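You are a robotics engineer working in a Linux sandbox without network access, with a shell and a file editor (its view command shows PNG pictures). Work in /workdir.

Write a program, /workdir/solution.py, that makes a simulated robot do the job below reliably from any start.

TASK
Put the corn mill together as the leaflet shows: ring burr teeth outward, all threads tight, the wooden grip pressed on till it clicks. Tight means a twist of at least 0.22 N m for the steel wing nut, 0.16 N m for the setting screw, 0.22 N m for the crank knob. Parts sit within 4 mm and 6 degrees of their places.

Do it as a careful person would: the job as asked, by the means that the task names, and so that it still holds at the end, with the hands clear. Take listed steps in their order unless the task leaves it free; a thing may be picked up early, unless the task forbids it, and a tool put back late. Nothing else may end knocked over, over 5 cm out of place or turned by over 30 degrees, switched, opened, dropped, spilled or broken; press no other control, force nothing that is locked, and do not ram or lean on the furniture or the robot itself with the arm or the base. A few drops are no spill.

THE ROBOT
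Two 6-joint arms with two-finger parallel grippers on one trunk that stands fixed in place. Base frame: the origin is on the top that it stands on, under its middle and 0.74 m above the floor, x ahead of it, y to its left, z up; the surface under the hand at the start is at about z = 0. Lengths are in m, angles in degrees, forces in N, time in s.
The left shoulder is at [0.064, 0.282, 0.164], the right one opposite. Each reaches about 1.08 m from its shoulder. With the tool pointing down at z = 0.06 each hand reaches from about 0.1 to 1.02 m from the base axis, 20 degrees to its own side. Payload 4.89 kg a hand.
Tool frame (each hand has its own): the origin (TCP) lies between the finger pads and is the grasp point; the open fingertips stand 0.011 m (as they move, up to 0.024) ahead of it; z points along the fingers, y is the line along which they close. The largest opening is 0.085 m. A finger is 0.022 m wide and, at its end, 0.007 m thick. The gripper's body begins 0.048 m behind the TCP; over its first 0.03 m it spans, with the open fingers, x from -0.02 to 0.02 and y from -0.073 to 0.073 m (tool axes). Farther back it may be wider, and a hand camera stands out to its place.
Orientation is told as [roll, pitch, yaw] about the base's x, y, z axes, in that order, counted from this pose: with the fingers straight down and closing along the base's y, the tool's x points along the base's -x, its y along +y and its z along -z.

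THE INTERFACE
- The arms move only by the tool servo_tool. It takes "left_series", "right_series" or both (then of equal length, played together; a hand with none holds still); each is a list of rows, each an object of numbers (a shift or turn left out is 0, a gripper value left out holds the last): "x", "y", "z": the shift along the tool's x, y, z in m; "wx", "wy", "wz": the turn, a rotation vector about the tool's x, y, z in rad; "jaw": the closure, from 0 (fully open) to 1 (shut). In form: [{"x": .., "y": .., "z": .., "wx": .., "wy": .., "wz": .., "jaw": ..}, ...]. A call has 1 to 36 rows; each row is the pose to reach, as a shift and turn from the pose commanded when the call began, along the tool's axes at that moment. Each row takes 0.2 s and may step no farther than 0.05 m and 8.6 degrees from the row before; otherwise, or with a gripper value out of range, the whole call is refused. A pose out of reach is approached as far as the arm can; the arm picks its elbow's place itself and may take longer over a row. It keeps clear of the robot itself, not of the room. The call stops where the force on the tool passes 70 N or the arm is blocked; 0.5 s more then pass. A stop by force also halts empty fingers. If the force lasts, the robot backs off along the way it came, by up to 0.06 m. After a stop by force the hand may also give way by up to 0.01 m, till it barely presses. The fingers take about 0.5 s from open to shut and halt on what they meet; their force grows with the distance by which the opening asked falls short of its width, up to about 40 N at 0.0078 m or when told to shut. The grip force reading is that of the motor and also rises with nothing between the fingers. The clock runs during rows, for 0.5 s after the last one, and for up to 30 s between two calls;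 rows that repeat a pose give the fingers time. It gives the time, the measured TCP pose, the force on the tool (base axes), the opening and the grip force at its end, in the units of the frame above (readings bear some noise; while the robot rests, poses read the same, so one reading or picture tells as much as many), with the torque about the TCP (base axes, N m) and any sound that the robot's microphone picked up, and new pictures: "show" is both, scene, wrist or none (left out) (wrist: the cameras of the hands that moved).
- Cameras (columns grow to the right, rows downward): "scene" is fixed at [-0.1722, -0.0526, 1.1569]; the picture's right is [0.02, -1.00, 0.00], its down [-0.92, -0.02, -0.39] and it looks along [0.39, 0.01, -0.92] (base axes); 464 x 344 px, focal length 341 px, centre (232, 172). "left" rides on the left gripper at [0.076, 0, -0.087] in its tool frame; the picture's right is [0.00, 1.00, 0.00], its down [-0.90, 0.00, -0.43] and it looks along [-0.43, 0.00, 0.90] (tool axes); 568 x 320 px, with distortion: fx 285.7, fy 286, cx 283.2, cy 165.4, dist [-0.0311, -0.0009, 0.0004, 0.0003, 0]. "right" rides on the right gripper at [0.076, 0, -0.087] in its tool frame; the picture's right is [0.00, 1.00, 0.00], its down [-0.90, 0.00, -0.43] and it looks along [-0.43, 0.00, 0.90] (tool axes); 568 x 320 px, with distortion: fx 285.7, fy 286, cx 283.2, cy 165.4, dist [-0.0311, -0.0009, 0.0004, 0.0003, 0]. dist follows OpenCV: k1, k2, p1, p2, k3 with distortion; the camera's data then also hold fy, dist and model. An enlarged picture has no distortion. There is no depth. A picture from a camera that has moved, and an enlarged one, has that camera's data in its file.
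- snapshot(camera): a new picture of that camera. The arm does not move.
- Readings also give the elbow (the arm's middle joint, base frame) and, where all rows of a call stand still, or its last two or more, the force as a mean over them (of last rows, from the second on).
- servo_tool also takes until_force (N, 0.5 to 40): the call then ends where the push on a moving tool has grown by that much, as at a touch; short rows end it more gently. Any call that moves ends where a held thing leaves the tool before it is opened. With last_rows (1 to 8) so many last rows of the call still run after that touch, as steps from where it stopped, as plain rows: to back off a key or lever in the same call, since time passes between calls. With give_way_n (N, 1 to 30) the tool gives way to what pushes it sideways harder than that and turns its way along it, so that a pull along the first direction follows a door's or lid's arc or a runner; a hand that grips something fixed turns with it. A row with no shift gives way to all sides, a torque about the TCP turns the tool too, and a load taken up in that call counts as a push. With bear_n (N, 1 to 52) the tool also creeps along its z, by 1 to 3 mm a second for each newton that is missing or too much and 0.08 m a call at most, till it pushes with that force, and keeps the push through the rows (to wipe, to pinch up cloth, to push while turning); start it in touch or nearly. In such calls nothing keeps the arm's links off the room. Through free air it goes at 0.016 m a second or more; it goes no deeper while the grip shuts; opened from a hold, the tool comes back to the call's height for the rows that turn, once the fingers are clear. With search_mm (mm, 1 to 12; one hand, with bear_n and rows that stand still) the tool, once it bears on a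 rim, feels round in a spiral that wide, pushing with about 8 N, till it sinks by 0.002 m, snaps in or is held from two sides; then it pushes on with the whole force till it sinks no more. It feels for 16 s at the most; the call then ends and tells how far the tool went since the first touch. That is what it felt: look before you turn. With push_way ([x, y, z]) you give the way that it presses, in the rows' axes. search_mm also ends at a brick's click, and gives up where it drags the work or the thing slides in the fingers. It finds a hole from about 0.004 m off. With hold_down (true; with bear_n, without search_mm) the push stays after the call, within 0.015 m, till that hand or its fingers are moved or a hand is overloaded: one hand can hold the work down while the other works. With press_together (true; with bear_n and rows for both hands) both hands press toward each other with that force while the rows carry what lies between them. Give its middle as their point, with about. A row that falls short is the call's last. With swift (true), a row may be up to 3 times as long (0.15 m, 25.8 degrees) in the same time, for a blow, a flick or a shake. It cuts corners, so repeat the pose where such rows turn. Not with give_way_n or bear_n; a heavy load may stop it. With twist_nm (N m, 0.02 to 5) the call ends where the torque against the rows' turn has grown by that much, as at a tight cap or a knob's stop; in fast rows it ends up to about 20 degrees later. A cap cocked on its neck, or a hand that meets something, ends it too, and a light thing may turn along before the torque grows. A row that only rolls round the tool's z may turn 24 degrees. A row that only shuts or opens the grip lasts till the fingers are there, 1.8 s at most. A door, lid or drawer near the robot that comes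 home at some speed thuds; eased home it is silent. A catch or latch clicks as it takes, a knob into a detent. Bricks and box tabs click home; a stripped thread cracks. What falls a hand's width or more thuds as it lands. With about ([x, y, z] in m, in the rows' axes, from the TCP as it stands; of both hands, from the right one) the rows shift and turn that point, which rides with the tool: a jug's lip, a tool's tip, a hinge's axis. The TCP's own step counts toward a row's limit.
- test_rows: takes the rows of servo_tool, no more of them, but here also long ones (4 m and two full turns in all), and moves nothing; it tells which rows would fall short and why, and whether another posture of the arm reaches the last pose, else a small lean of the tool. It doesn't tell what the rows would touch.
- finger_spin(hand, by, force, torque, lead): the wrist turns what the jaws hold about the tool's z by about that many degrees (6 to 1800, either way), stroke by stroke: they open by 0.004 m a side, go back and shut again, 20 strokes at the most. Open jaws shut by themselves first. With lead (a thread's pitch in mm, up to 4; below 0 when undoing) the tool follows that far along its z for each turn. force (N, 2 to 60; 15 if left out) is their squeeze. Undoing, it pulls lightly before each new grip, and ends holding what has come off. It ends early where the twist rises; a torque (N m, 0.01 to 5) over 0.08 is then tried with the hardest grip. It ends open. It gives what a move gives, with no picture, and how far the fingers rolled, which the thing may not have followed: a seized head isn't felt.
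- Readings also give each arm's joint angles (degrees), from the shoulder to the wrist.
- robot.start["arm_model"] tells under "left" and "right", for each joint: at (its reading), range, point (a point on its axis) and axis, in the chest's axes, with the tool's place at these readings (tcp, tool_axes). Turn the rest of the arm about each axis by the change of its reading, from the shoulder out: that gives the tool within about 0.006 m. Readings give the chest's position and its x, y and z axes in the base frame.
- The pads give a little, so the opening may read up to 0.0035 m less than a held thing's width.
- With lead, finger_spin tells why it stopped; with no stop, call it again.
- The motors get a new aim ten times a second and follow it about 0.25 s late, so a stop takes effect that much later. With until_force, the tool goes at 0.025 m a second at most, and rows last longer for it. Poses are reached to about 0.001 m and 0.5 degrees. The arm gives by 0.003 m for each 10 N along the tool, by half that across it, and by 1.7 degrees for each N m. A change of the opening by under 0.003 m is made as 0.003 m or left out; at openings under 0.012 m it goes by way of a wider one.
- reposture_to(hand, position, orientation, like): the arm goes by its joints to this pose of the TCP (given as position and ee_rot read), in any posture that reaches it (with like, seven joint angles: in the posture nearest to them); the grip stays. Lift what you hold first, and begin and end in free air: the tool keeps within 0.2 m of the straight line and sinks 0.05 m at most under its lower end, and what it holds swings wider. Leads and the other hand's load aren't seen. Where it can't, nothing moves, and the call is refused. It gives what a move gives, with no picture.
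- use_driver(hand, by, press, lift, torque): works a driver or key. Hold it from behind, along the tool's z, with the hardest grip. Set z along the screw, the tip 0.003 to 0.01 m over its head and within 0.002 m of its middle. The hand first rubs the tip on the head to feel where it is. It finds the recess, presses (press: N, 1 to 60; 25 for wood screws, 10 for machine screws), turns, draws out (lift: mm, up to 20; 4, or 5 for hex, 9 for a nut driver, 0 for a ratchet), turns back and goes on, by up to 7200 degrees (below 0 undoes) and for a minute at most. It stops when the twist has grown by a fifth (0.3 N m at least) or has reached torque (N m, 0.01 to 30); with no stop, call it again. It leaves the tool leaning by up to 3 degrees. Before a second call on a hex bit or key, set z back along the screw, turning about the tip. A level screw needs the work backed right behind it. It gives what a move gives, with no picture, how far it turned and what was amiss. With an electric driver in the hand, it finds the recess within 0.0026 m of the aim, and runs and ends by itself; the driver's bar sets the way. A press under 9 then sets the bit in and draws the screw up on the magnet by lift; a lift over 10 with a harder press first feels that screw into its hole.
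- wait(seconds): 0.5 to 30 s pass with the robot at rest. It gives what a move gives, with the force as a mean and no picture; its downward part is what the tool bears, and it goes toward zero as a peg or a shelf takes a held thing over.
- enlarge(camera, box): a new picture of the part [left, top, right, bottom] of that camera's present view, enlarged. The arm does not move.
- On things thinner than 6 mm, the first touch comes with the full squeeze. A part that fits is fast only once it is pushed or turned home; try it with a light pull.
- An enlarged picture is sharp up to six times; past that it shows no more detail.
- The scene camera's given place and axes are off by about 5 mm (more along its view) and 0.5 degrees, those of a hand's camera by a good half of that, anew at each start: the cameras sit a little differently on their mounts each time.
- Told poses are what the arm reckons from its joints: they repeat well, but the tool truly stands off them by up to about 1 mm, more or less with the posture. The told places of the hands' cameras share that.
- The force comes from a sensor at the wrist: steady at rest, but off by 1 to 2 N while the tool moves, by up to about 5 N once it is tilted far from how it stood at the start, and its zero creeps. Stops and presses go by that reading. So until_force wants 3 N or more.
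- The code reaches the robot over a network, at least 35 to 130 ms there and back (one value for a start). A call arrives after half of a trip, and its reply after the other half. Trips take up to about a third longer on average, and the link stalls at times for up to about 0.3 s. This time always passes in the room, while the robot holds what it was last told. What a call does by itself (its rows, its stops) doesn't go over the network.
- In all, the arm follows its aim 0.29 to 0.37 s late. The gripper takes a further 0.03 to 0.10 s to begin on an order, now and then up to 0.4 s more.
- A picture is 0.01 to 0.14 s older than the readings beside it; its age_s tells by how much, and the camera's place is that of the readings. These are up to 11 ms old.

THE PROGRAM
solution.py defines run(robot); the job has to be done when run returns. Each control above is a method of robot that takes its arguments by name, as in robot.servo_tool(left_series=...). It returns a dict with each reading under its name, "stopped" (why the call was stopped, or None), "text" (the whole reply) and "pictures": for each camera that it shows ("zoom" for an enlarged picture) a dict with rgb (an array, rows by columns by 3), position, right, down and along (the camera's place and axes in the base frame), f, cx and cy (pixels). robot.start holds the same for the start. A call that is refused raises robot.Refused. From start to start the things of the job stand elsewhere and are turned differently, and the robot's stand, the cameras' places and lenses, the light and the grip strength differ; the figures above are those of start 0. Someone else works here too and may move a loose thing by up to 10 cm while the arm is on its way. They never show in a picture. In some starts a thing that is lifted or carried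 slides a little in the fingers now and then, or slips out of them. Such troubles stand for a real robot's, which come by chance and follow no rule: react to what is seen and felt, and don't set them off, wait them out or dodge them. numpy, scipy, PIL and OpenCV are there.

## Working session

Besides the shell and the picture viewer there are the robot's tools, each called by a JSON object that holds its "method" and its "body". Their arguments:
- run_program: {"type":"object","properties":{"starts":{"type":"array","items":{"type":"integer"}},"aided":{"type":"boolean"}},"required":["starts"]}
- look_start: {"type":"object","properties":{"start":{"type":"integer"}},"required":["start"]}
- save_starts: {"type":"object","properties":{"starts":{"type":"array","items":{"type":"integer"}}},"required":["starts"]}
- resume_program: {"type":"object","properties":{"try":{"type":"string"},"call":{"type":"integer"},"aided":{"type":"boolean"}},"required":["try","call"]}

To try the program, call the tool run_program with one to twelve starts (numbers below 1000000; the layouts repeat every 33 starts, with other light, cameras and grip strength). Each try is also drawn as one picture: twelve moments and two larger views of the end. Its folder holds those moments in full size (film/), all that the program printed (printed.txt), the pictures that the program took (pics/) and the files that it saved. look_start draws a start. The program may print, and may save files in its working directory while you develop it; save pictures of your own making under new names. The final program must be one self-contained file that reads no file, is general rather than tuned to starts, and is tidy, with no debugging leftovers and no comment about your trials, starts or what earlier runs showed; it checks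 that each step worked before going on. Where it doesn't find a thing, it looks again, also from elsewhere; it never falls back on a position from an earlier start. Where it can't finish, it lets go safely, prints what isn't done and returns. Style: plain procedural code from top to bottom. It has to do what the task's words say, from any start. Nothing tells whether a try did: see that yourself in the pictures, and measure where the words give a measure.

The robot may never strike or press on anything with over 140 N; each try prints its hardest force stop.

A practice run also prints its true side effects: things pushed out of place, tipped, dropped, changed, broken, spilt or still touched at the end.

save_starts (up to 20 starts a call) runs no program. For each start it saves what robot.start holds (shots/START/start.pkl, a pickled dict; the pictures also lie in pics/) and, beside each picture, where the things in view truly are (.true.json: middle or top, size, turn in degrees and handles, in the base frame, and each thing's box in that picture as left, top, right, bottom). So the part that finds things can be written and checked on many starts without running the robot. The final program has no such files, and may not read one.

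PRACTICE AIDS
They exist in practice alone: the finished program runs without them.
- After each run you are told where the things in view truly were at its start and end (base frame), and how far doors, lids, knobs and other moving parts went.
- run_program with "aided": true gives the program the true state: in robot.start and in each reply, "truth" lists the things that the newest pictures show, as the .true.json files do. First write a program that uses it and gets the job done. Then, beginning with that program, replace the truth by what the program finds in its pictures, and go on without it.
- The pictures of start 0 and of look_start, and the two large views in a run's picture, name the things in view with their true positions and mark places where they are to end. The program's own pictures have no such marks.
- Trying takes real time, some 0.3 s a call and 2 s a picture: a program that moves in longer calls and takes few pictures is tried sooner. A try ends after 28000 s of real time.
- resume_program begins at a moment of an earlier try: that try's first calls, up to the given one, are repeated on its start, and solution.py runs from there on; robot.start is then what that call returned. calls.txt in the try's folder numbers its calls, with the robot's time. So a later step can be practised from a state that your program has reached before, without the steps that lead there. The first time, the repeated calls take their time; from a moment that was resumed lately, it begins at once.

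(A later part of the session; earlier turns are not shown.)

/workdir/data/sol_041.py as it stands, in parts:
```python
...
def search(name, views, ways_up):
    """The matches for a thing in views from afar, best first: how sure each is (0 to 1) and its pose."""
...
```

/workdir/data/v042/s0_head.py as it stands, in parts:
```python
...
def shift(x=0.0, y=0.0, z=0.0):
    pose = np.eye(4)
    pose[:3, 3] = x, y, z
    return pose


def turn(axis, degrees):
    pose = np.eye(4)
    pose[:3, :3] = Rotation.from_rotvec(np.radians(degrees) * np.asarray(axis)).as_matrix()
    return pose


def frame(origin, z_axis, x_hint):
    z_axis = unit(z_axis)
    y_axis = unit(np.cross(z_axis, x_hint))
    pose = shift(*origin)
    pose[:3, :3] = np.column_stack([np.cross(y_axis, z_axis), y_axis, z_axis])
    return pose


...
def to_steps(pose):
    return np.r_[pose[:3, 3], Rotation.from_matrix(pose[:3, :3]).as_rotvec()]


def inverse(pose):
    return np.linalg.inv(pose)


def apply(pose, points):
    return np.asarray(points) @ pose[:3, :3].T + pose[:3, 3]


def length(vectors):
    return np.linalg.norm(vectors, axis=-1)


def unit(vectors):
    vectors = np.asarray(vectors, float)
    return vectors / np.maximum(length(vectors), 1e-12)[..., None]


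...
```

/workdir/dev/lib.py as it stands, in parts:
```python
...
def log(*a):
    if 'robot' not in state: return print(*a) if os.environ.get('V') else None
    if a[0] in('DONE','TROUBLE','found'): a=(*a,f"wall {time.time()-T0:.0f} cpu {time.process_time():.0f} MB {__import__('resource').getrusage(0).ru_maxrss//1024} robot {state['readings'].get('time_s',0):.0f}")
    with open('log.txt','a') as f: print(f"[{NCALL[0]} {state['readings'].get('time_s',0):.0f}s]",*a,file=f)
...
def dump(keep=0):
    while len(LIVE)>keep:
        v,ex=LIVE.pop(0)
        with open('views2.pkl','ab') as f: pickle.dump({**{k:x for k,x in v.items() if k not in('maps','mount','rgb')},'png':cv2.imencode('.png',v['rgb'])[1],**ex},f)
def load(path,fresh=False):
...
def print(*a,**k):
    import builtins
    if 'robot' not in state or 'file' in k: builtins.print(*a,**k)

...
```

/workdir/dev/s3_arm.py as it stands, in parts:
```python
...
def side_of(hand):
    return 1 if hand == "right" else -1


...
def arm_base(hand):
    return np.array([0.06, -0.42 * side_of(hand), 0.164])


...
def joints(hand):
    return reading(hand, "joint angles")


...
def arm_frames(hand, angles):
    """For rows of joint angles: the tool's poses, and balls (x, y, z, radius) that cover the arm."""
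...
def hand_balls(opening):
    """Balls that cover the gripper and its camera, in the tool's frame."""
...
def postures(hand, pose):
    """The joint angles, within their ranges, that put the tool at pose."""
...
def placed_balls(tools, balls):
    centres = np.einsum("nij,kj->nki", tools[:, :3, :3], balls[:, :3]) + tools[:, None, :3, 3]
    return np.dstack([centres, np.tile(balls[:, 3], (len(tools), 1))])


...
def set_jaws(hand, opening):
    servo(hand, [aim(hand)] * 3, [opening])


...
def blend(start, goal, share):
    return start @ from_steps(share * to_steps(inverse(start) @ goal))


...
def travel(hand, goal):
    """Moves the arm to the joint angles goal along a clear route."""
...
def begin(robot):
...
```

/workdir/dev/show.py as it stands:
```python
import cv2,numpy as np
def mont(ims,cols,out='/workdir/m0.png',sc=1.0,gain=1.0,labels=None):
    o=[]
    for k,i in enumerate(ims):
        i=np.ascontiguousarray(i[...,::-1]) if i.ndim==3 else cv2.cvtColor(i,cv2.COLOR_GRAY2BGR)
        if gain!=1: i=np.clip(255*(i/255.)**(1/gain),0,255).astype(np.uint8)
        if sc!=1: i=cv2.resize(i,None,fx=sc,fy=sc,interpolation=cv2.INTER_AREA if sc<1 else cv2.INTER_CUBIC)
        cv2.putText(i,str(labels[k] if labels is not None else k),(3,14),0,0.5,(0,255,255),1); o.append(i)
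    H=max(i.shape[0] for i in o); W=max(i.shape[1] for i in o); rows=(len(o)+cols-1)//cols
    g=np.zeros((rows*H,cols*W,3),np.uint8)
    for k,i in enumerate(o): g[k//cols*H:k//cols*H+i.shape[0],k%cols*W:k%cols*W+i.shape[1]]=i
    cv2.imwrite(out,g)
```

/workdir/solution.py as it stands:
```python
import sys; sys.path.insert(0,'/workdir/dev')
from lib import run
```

View /workdir/m0.png

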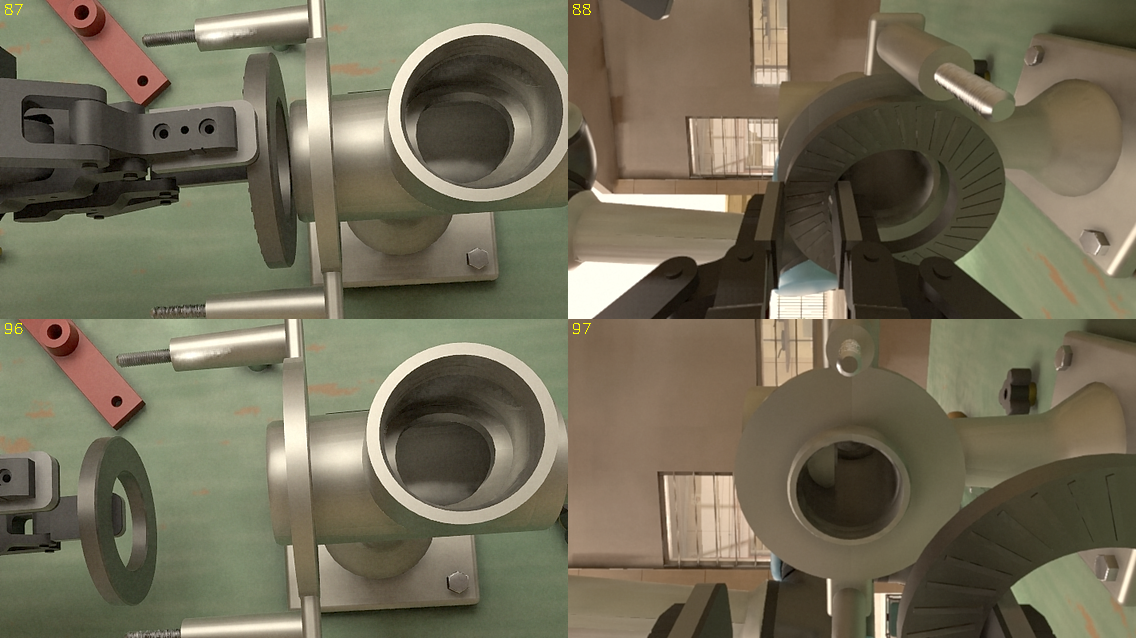

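```bash
cd /workdir; head -c 1500 runs/032_start*/log.txt; cat > dev/ex_body.py <<'E'
from lib import *
import lib, re
def self_gap(h,q,o):
    t,a=arm_frames(h,q); a=a[0]; A=np.vstack([a[18:],placed_balls(t,hand_balls(o))[0]])
    G=length(A[:,None,:3]-a[None,:12,:3])-A[:,None,3]-a[None,:12,3]; i,j=np.unravel_index(G.argmin(),G.shape)
    return G.min(),unit(a[j,:3]-A[i,:3])
def track(h,q,poses):
    out=[]
    for P in poses:
        A=min(postures(h,P),key=lambda a:np.abs(a-q).max(),default=None)
        if A is None or np.abs(A-q).max()>25 or abs(A[5])<8: break
        q=A; out.append(q)
    return out
def sample_case(h,q0,kind,rng,o):
    P0=arm_frames(h,q0)[0][0]; s=side_of(h)
    for _ in range(400):
        if kind=='level':
            R=frame((rng.uniform(.22,.4),-s*rng.uniform(.15,.33),rng.uniform(.09,.18)),s*Y+rng.normal(0,.22,3),Z)@turn(Z,rng.uniform(-160,160))
        else:
            a=rng.uniform(-40,130); R=frame(arm_base(h)*[1,1,0]+apply(turn(Z,s*a),X*rng.uniform(.15,.33))+Z*rng.uniform(.02,.1),-Z+rng.normal(0,.45,3)*[1,1,0],X)@turn(Z,rng.uniform(-180,180))
        if gap(P0,R)[1]>170 or not any(.045<self_gap(h,q,o)[0]<.075 for q in postures(h,R)): continue
        path=track(h,q0,[blend(P0,R,t) for t in np.linspace(0,1,25)[1:]])
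        if len(path)<24 or not .045<self_gap(h,path[-1],o)[0]<.075 or min(self_gap(h,q,o)[0] for q in path)<.043: continue
        d=self_gap(h,path[-1],o)[1]; poses=[shift(*d*k*.002)@R for k in range(35)]; Q=track(h,path[-1],poses)
        if len(Q)>3 and self_gap(h,Q[-1],o)[0]<.025: return poses[:len(Q)],Q
def run(robot):
    begin(robot); rng=np.random.default_rng(int(robot.start['pictures']['left']['rgb'].sum())%1000); out=[]
    for h in HANDS: travel(h,np.array([0,-20,0,85,65,90,0.]))
    for h in HANDS:
        for kind,q0 in (('level',[-10,-5,0,115,20,20,0]),('down',[20,-15,0,115,100,90,0]),('down',[0,-10,0,110,-50,-90,0])):
            try: travel(h,np.array(q0,float))
            except Trouble as e: log('no',h,q0,e); continue
            for o in (.085,.02):
                set_jaws(h,o)
                for n in range(70 if kind=='level' else 35):
                    c=sample_case(h,joints(h),kind,rng,o)
                    if not c: break
                    rows=[dict(zip(("x","y","z","wx","wy","wz"),to_steps(inverse(aim(h))@P).tolist())) for P in c[0]]
                    try: r=robot.test_rows(**{h+'_series':rows})
                    except robot.Refused as e: log('refused',e); continue
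                    out.append((h,kind,o,np.array(c[1]),r['text']))
                log(h,kind,o,len(out),out[-1][-1][:300]); pickle.dump(out,open('body.pkl','wb'))
        travel(h,np.array([0,-20,0,85,65,90,0.]))
if __name__=='__main__':
    rng=np.random.default_rng(0)
    for kind,q0 in (('level',[-10,-5,0,115,20,20,0]),('down',[20,-15,0,115,100,90,0]),('down',[0,-10,0,110,-50,-90,0])):
        t=time.time(); T,a=arm_frames('left',np.array(q0,float)); print(T[0][:3,3],T[0][:3,2],a[0][12:,2].min(),[len(c[1]) if c else 0 for c in [sample_case('left',np.array(q0,float),kind,rng,.085) for _ in range(8)]],time.time()-t)
E
cd dev; python ex_body.py
```

```text
[4 12s] 0.14 -90 24 x 0.25 [-32.  -4.   0. 158.  64.  32.  90.] (5, 0, 3) ["the arm would meet the robot's body"]
[5 15s] 0.14 -45 25 x 0.245 [-34.  -5.   0. 159.  64.  34.  45.] (-2, 0, 3) ["the arm would meet the robot's body"]
[6 18s] 0.14 0 24 x 0.25 [-32.  -4.   0. 158.  64.  32.  -0.] (5, 0, 3) left hand would fall short: row 24, 25, 26, 27, 28, 29, 30, 31, 32, 33, 34, 35, 36 (row 24: the arm would meet the robot's body; short by 0.003 m and 0.0 degrees; no clear posture reaches the last pos
[7 21s] 0.14 45 21 x 0.265 [-29.  -1.   0. 156.  65.  29. -45.] (1, 2, 3) ["the arm would meet the robot's body"]
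[8 24s] 0.14 90 19 x 0.275 [-28.   1.   0. 154.  65.  28. -90.] (-7, 2, 3) ["the arm would meet the robot's body"]
[10 32s] 0.2 -90 18 x 0.28 [-43.   1.   0. 154.  65.  43.  90.] (12, 0, 3) ["the arm would meet the robot's body"]
[11 34s] 0.2 -45 19 x 0.275 [-44.   0.   0. 154.  65.  44.  45.] (1, 21, 3) ["the arm would meet the robot's body"]
[12 37s] 0.2 0 17 x 0.285 [-42.   2.   0. 153.  65.  42.  -0.] (5, 21, 3) left hand would fall short: row 17, 18, 19, 20, 21, 22, 23, 24, 25, 26, 27, 28, 29, 30, 31, 32, 33, 34, 35, 36 (row 17: the arm would meet the robot's body; short by 0.005 m and 0.0 degrees; no clear 
[13 40s] 0.2 45 14 x 0.3 [-39.   4.   0. 150.  64.  39. -45.] (0, 2, 3) ["the arm would meet the robot's body"]
[14 43s] 0.2 90 11 x 0.315 [-37.   6.   0. 148.  64.  37. -90.] (-3, 2, 3) ["the arm would meet the robot's body"]
[16 50s] 0.26 -90 15 x 0.295 [-52. [0.3677 0.1073 0.3535] [-0.1736 -0.9848 -0.    ] 0.35354244647666455 [28, 35, 35, 35, 35, 35, 24, 35] 0.1461954116821289
[0.3674 0.1655 0.2644] [ 0. -0. -1.] 0.42641366089188387 [27, 35, 35, 35, 32, 26, 35, 31] 0.3910210132598877
[0.4071 0.286  0.255 ] [ 0.5   -0.    -0.866] 0.39530644744646326 [35, 35, 35, 35, 35, 35, 35, 35] 0.26854848861694336
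```

```bash
cd /workdir; printf "import sys; sys.path.insert(0,'/workdir/dev')\nfrom ex_body import run\n" > solution.py
```

```text
(no output)
```

{"method": "run_program", "body": {"starts": [0,16], "aided": true}}

```text
start 0: the program ran to its end; ended at 124 s after 590 calls; force stops 0; side effects: none; picture: runs/044_start0/film.png
truly, at the start (base frame, m): ring burr middle [0.256, -0.049, 0.005], turned 62.0 degrees; mill auger middle [0.503, -0.059, 0.02], turned -3.0 degrees; hub burr middle [0.09, -0.17, 0.015], turned 20.0 degrees; mill yoke middle [0.395, -0.14, 0.01], turned 33.0 degrees; corn mill crank middle [0.211, 0.255, 0.03], turned 57.0 degrees; corn hopper middle [0.529, 0.355, 0.045], turned 99.0 degrees; setting screw middle [0.376, -0.384, 0.009], turned -38.0 degrees; crank knob middle [0.445, 0.133, 0.01], turned -18.0 degrees; leaflet middle [0.689, -0.144, 0.133], turned -86.0 degrees
truly, at the end (base frame, m): ring burr middle [0.256, -0.049, 0.005], turned 62.0 degrees; mill auger middle [0.503, -0.059, 0.02], turned -3.0 degrees; hub burr middle [0.09, -0.17, 0.015], turned 20.0 degrees; mill yoke middle [0.395, -0.14, 0.01], turned 33.0 degrees; corn mill crank middle [0.211, 0.255, 0.03], turned 57.0 degrees; corn hopper middle [0.529, 0.355, 0.045], turned 99.0 degrees; steel wing nut middle [0.232, 0.05, 0.009], turned 72.0 degrees; setting screw middle [0.376, -0.384, 0.009], turned -38.0 degrees; crank knob middle [0.445, 0.133, 0.01], turned -18.0 degrees; crank grip middle [0.305, 0.485, 0.015], turned 172.0 degrees

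start 16: the program ran to its end; ended at 137 s after 590 calls; force stops 0; side effects: none; picture: runs/044_start16/film.png
truly, at the start (base frame, m): mill auger middle [0.495, -0.143, 0.02], turned 18.0 degrees; hub burr middle [0.136, -0.257, 0.015], turned -33.0 degrees; mill yoke middle [0.209, -0.105, 0.01], turned 135.0 degrees; corn mill crank middle [0.508, 0.166, 0.03], turned 75.0 degrees; corn hopper middle [0.456, 0.353, 0.045], turned -132.0 degrees; setting screw middle [0.453, 0.003, 0.009], turned -16.0 degrees; crank knob middle [0.324, 0.24, 0.01], turned -3.0 degrees; crank grip middle [0.209, 0.4, 0.015], turned 37.0 degrees; leaflet middle [0.669, -0.174, 0.133], turned -84.0 degrees
truly, at the end (base frame, m): ring burr middle [0.144, 0.137, 0.005], turned 144.0 degrees; mill auger middle [0.495, -0.143, 0.02], turned 18.0 degrees; hub burr middle [0.136, -0.257, 0.015], turned -33.0 degrees; mill yoke middle [0.209, -0.105, 0.01], turned 135.0 degrees; corn mill crank middle [0.508, 0.166, 0.03], turned 75.0 degrees; corn hopper middle [0.456, 0.353, 0.045], turned -132.0 degrees; setting screw middle [0.453, 0.003, 0.009], turned -16.0 degrees; crank knob middle [0.324, 0.24, 0.01], turned -3.0 degrees; crank grip middle [0.209, 0.4, 0.015], turned 37.0 degrees
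```

```bash
cd /workdir; cp data/sol_041.py solution.py; cd dev; cat > t_body.py <<'E'
from lib import *
import re,collections
D=sum([pickle.load(open(f'/workdir/runs/044_start{s}/body.pkl','rb')) for s in (0,16)],[])
CASES=[]; why_=collections.Counter()
for h,kind,o,Q,t in D:
    m=re.search(r'\(row (\d+): ([^;]*)',t); why_[m and m[2]]+=1
    k=int(m[1])-1 if m else len(Q); hit=bool(m) and 'body' in m[2]
    CASES.append((h,kind,o,Q,k,hit))
def pair(h,q,o):
    t,a=arm_frames(h,q); a=a[0]; A=np.vstack([a[18:],placed_balls(t,hand_balls(o))[0]])
    G=length(A[:,None,:3]-a[None,:12,:3])-A[:,None,3]-a[None,:12,3]; i,j=np.unravel_index(G.argmin(),G.shape)
    return G.min(),int(i+18),int(j)
if __name__=='__main__':
    print(why_,'first row',sum(c[4]==0 for c in CASES))
    S=collections.defaultdict(list)
    for h,kind,o,Q,k,hit in CASES:
        if hit and k>0:
            g,i,j=pair(h,Q[k-1],o); n={47:28,48:29,49:30}.get(i,i); S[(min(n,31),j,o if n>23 else 0)].append(g*1e3)
    for k in sorted(S): print(k,len(S[k]),np.percentile(S[k],[0,25,50,75,100]).round())
E
python t_body.py
```

```text
Counter({"the arm would meet the robot's body": 1004, None: 116}) first row 5
(21, 4, 0) 26 [13. 14. 14. 15. 22.]
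(22, 4, 0) 2 [20. 20. 20. 20. 20.]
(24, 2, 0.02) 5 [ 3.  6. 13. 23. 25.]
(24, 2, 0.085) 4 [11. 12. 18. 23. 23.]
(24, 3, 0.02) 40 [ 3. 12. 18. 22. 31.]
(24, 3, 0.085) 47 [ 5. 16. 19. 24. 31.]
(25, 2, 0.02) 1 [25. 25. 25. 25. 25.]
(25, 2, 0.085) 1 [22. 22. 22. 22. 22.]
(25, 3, 0.02) 18 [23. 26. 28. 29. 31.]
(25, 3, 0.085) 9 [23. 27. 29. 29. 35.]
(26, 0, 0.02) 1 [9. 9. 9. 9. 9.]
(26, 0, 0.085) 2 [ 9.  9. 10. 11. 11.]
(26, 1, 0.02) 10 [ 4.  6. 10. 14. 18.]
(26, 1, 0.085) 10 [ 4.  6.  7. 10. 14.]
(26, 2, 0.02) 19 [-14.  -4.   5.  10.  16.]
(26, 2, 0.085) 19 [-9.  0.  3.  7. 11.]
(26, 3, 0.02) 118 [-6. -0.  2.  6. 15.]
(26, 3, 0.085) 92 [-3. -0.  3.  7. 21.]
(26, 4, 0.02) 9 [ 6. 12. 13. 15. 15.]
(26, 4, 0.085) 5 [12. 13. 16. 16. 16.]
(27, 3, 0.085) 1 [18. 18. 18. 18. 18.]
(29, 0, 0.02) 7 [13. 16. 18. 24. 33.]
(29, 0, 0.085) 14 [12. 13. 17. 19. 24.]
(29, 1, 0.085) 3 [14. 15. 16. 16. 16.]
(29, 2, 0.02) 4 [ 5.  8. 14. 21. 26.]
(29, 2, 0.085) 30 [ 1.  6. 12. 19. 25.]
(29, 3, 0.02) 47 [ 4. 11. 14. 19. 27.]
(29, 3, 0.085) 153 [ 4.  9. 11. 18. 30.]
(29, 4, 0.085) 2 [24. 24. 24. 24. 24.]
(30, 1, 0.02) 2 [14. 16. 17. 19. 20.]
(30, 1, 0.085) 2 [13. 13. 14. 14. 14.]
(30, 2, 0.02) 16 [ 3.  6. 11. 21. 30.]
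(30, 2, 0.085) 1 [11. 11. 11. 11. 11.]
(30, 3, 0.02) 148 [-7.  8. 15. 22. 31.]
(30, 3, 0.085) 38 [10. 13. 15. 20. 34.]
(31, 0, 0.02) 40 [ 9. 17. 20. 23. 35.]
(31, 0, 0.085) 36 [ 5. 13. 18. 24. 27.]
(31, 1, 0.085) 1 [20. 20. 20. 20. 20.]
(31, 2, 0.085) 2 [4. 5. 5. 6. 7.]
(31, 3, 0.02) 5 [ 8. 10. 12. 12. 12.]
(31, 3, 0.085) 9 [ 6. 12. 14. 14. 16.]
```

```bash
cd /workdir/dev; cat > t.py <<'E'
from t_body import *
from scipy.optimize import least_squares
def local(h,q,o):
    t,a=arm_frames(h,q); a=a[0]; A=np.vstack([a[18:],placed_balls(t,hand_balls(o))[0]])
    aside=unit(a[3,:3]-a[1,:3]); up=unit(a[5,:3]-a[4,:3]); P=A[:,:3]-arm_base(h)
    return np.column_stack([P@aside,P@up,P@np.cross(aside,up),length(P[:,:2]),P[:,2],A[:,3]])
B=[c for c in CASES if c[5] and c[4]>0]
L=np.array([local(h,(Q[k-1]+Q[k])/2,o) for h,kind,o,Q,k,hit in B])*1e3
n=L.shape[1]; grp=np.array([0,0,0,0,1,1,2,3,4,5]+([6,7,8]+[9]*16)*2); print(n,len(grp))
def cyl(r,z,R,Zt,rho):
    a=r-(R-rho); b=z-(Zt-rho); return np.hypot(a.clip(0),b.clip(0))+np.maximum(a,b).clip(max=0)-rho
def model(p):
    a,u,w,r,z,s=L.transpose(2,0,1); s=s+p[8:][grp]
    d=np.stack([cyl(np.hypot(u,w),np.abs(a-100)+100,p[0],p[1],p[2]),cyl(r,z,p[3],p[4],0),cyl(r,z,p[5],60,0),cyl(np.hypot(a-138,w),-u,p[6],0,0)])-s
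    return d
def res(p): return np.r_[model(p).min((0,2)),0.3*p[8:]]
p0=np.r_[75,225,20,90,-65,75,68,0,np.zeros(10)]
r=least_squares(res,p0,loss='soft_l1',f_scale=3); print(r.x.round(1)); e=res(r.x)[:len(L)]; print(np.percentile(e,[0,2,10,50,90,98,100]).round(1))
d=model(r.x); S=collections.defaultdict(list)
for i in range(len(L)):
    k,j=np.unravel_index(d[:,i].argmin(),d[:,i].shape); S[(int(k),int(grp[j]),B[i][2])].append(e[i])
for k in sorted(S):
    if len(S[k])>4: print(k,len(S[k]),np.percentile(S[k],[0,25,50,75,100]).round())
E
python t.py
```

```text
48 48
[ 79.7 205.6  58.4  95.7 -90.2  80.9  78.6  46.6 -12.9  -7.1  -4.5  11.7 -13.1  -4.3  -0.   -1.    1.7  -0.4]
[-19.5 -13.6  -6.1   0.1   4.3   6.5   9.3]
(0, 3, 0.02) 111 [-18.  -4.  -0.   2.   6.]
(0, 3, 0.085) 88 [-14.  -1.   0.   3.   8.]
(0, 4, 0.02) 103 [-20.  -2.   1.   3.   7.]
(0, 4, 0.085) 84 [-14.  -3.  -0.   2.   8.]
(0, 7, 0.02) 19 [-13.  -2.  -0.   3.   8.]
(0, 7, 0.085) 120 [-17.  -2.   0.   2.   8.]
(0, 8, 0.02) 143 [-18.  -3.  -1.   3.   9.]
(0, 8, 0.085) 41 [-9.  2.  2.  4.  8.]
(1, 7, 0.02) 6 [-5. -3. -2.  2.  8.]
(1, 7, 0.085) 10 [-9. -6. -2.  2.  4.]
(1, 9, 0.02) 37 [-10.  -2.   0.   3.   6.]
(1, 9, 0.085) 43 [-11.  -4.   1.   4.   7.]
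(2, 4, 0.085) 5 [1. 1. 1. 2. 5.]
(3, 0, 0.02) 13 [-3. -1. -1.  1.  5.]
(3, 0, 0.085) 13 [-2. -1. -0.  1.  7.]
(3, 3, 0.02) 8 [-12.  -2.  -0.   2.   3.]
(3, 4, 0.02) 33 [-10.  -1.   0.   1.   6.]
(3, 4, 0.085) 23 [-3. -1.  1.  2.  4.]
(3, 7, 0.085) 37 [-4. -1.  0.  1.  4.]
(3, 8, 0.02) 18 [-14.  -7.  -3.  -2.   1.]
(3, 8, 0.085) 14 [1. 2. 3. 4. 5.]
```

```bash
cd /workdir; wc -l dev/s*.py; ls dev; ls runs | tail -20
```

```text
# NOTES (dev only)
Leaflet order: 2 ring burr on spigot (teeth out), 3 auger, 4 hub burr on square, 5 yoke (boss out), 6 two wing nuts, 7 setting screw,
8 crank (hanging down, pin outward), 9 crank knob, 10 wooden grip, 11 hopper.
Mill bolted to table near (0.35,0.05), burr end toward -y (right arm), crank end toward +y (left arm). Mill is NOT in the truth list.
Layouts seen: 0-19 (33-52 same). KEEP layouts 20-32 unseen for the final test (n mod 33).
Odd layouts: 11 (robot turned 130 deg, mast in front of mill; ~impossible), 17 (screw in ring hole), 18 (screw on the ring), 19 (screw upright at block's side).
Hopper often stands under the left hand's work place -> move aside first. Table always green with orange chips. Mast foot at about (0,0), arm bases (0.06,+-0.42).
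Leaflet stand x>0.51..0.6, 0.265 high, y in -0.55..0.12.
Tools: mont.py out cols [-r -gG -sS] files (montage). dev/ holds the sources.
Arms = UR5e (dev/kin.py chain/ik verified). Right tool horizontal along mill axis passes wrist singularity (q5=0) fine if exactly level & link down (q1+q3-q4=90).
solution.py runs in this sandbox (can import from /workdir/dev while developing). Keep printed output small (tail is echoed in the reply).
A row that falls short (self-collision/reach) gives NO 'stopped'; commanded pose = where it got. Resync aim from readings. Poses reached with ~0.4mm/0.15deg noise per move. Elbow >157 deg is limited.
    86 dev/s0_head.py
   108 dev/s1_shapes.py
   194 dev/s2_fit.py
   481 dev/s3_arm.py
   237 dev/s4_find.py
   165 dev/s5_look.py
   374 dev/s6_hand.py
   625 dev/s7_steps.py
    12 dev/show.py
  2282 total
__pycache__
base0.py
drops.py
e1.py
ed.py
ex.py
ex_body.py
g_mill.py
g_parts.py
g_rect.py
kin.py
lib.py
mock.py
rect.py
s0_head.py
s1_shapes.py
s2_fit.py
s3_arm.py
s4_find.py
s5_look.py
s6_hand.py
s7_steps.py
show.py
t.py
t1.py
t_body.py
t_col.py
t_crop.py
t_droop.py
t_drop.py
t_find.py
t_hold.py
t_mast.py
t_push.py
t_reach.py
t_room.py
t_route.py
t_show.py
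t_turn.py
t_ways.py
v.py
042_start58
042_start61
042_start62
042_start63
042_start64
043_start101
043_start104
043_start109
043_start115
043_start25
043_start28
043_start30
043_start61
043_start63
043_start88
043_start89
043_start95
044_start0
044_start16
mock
```

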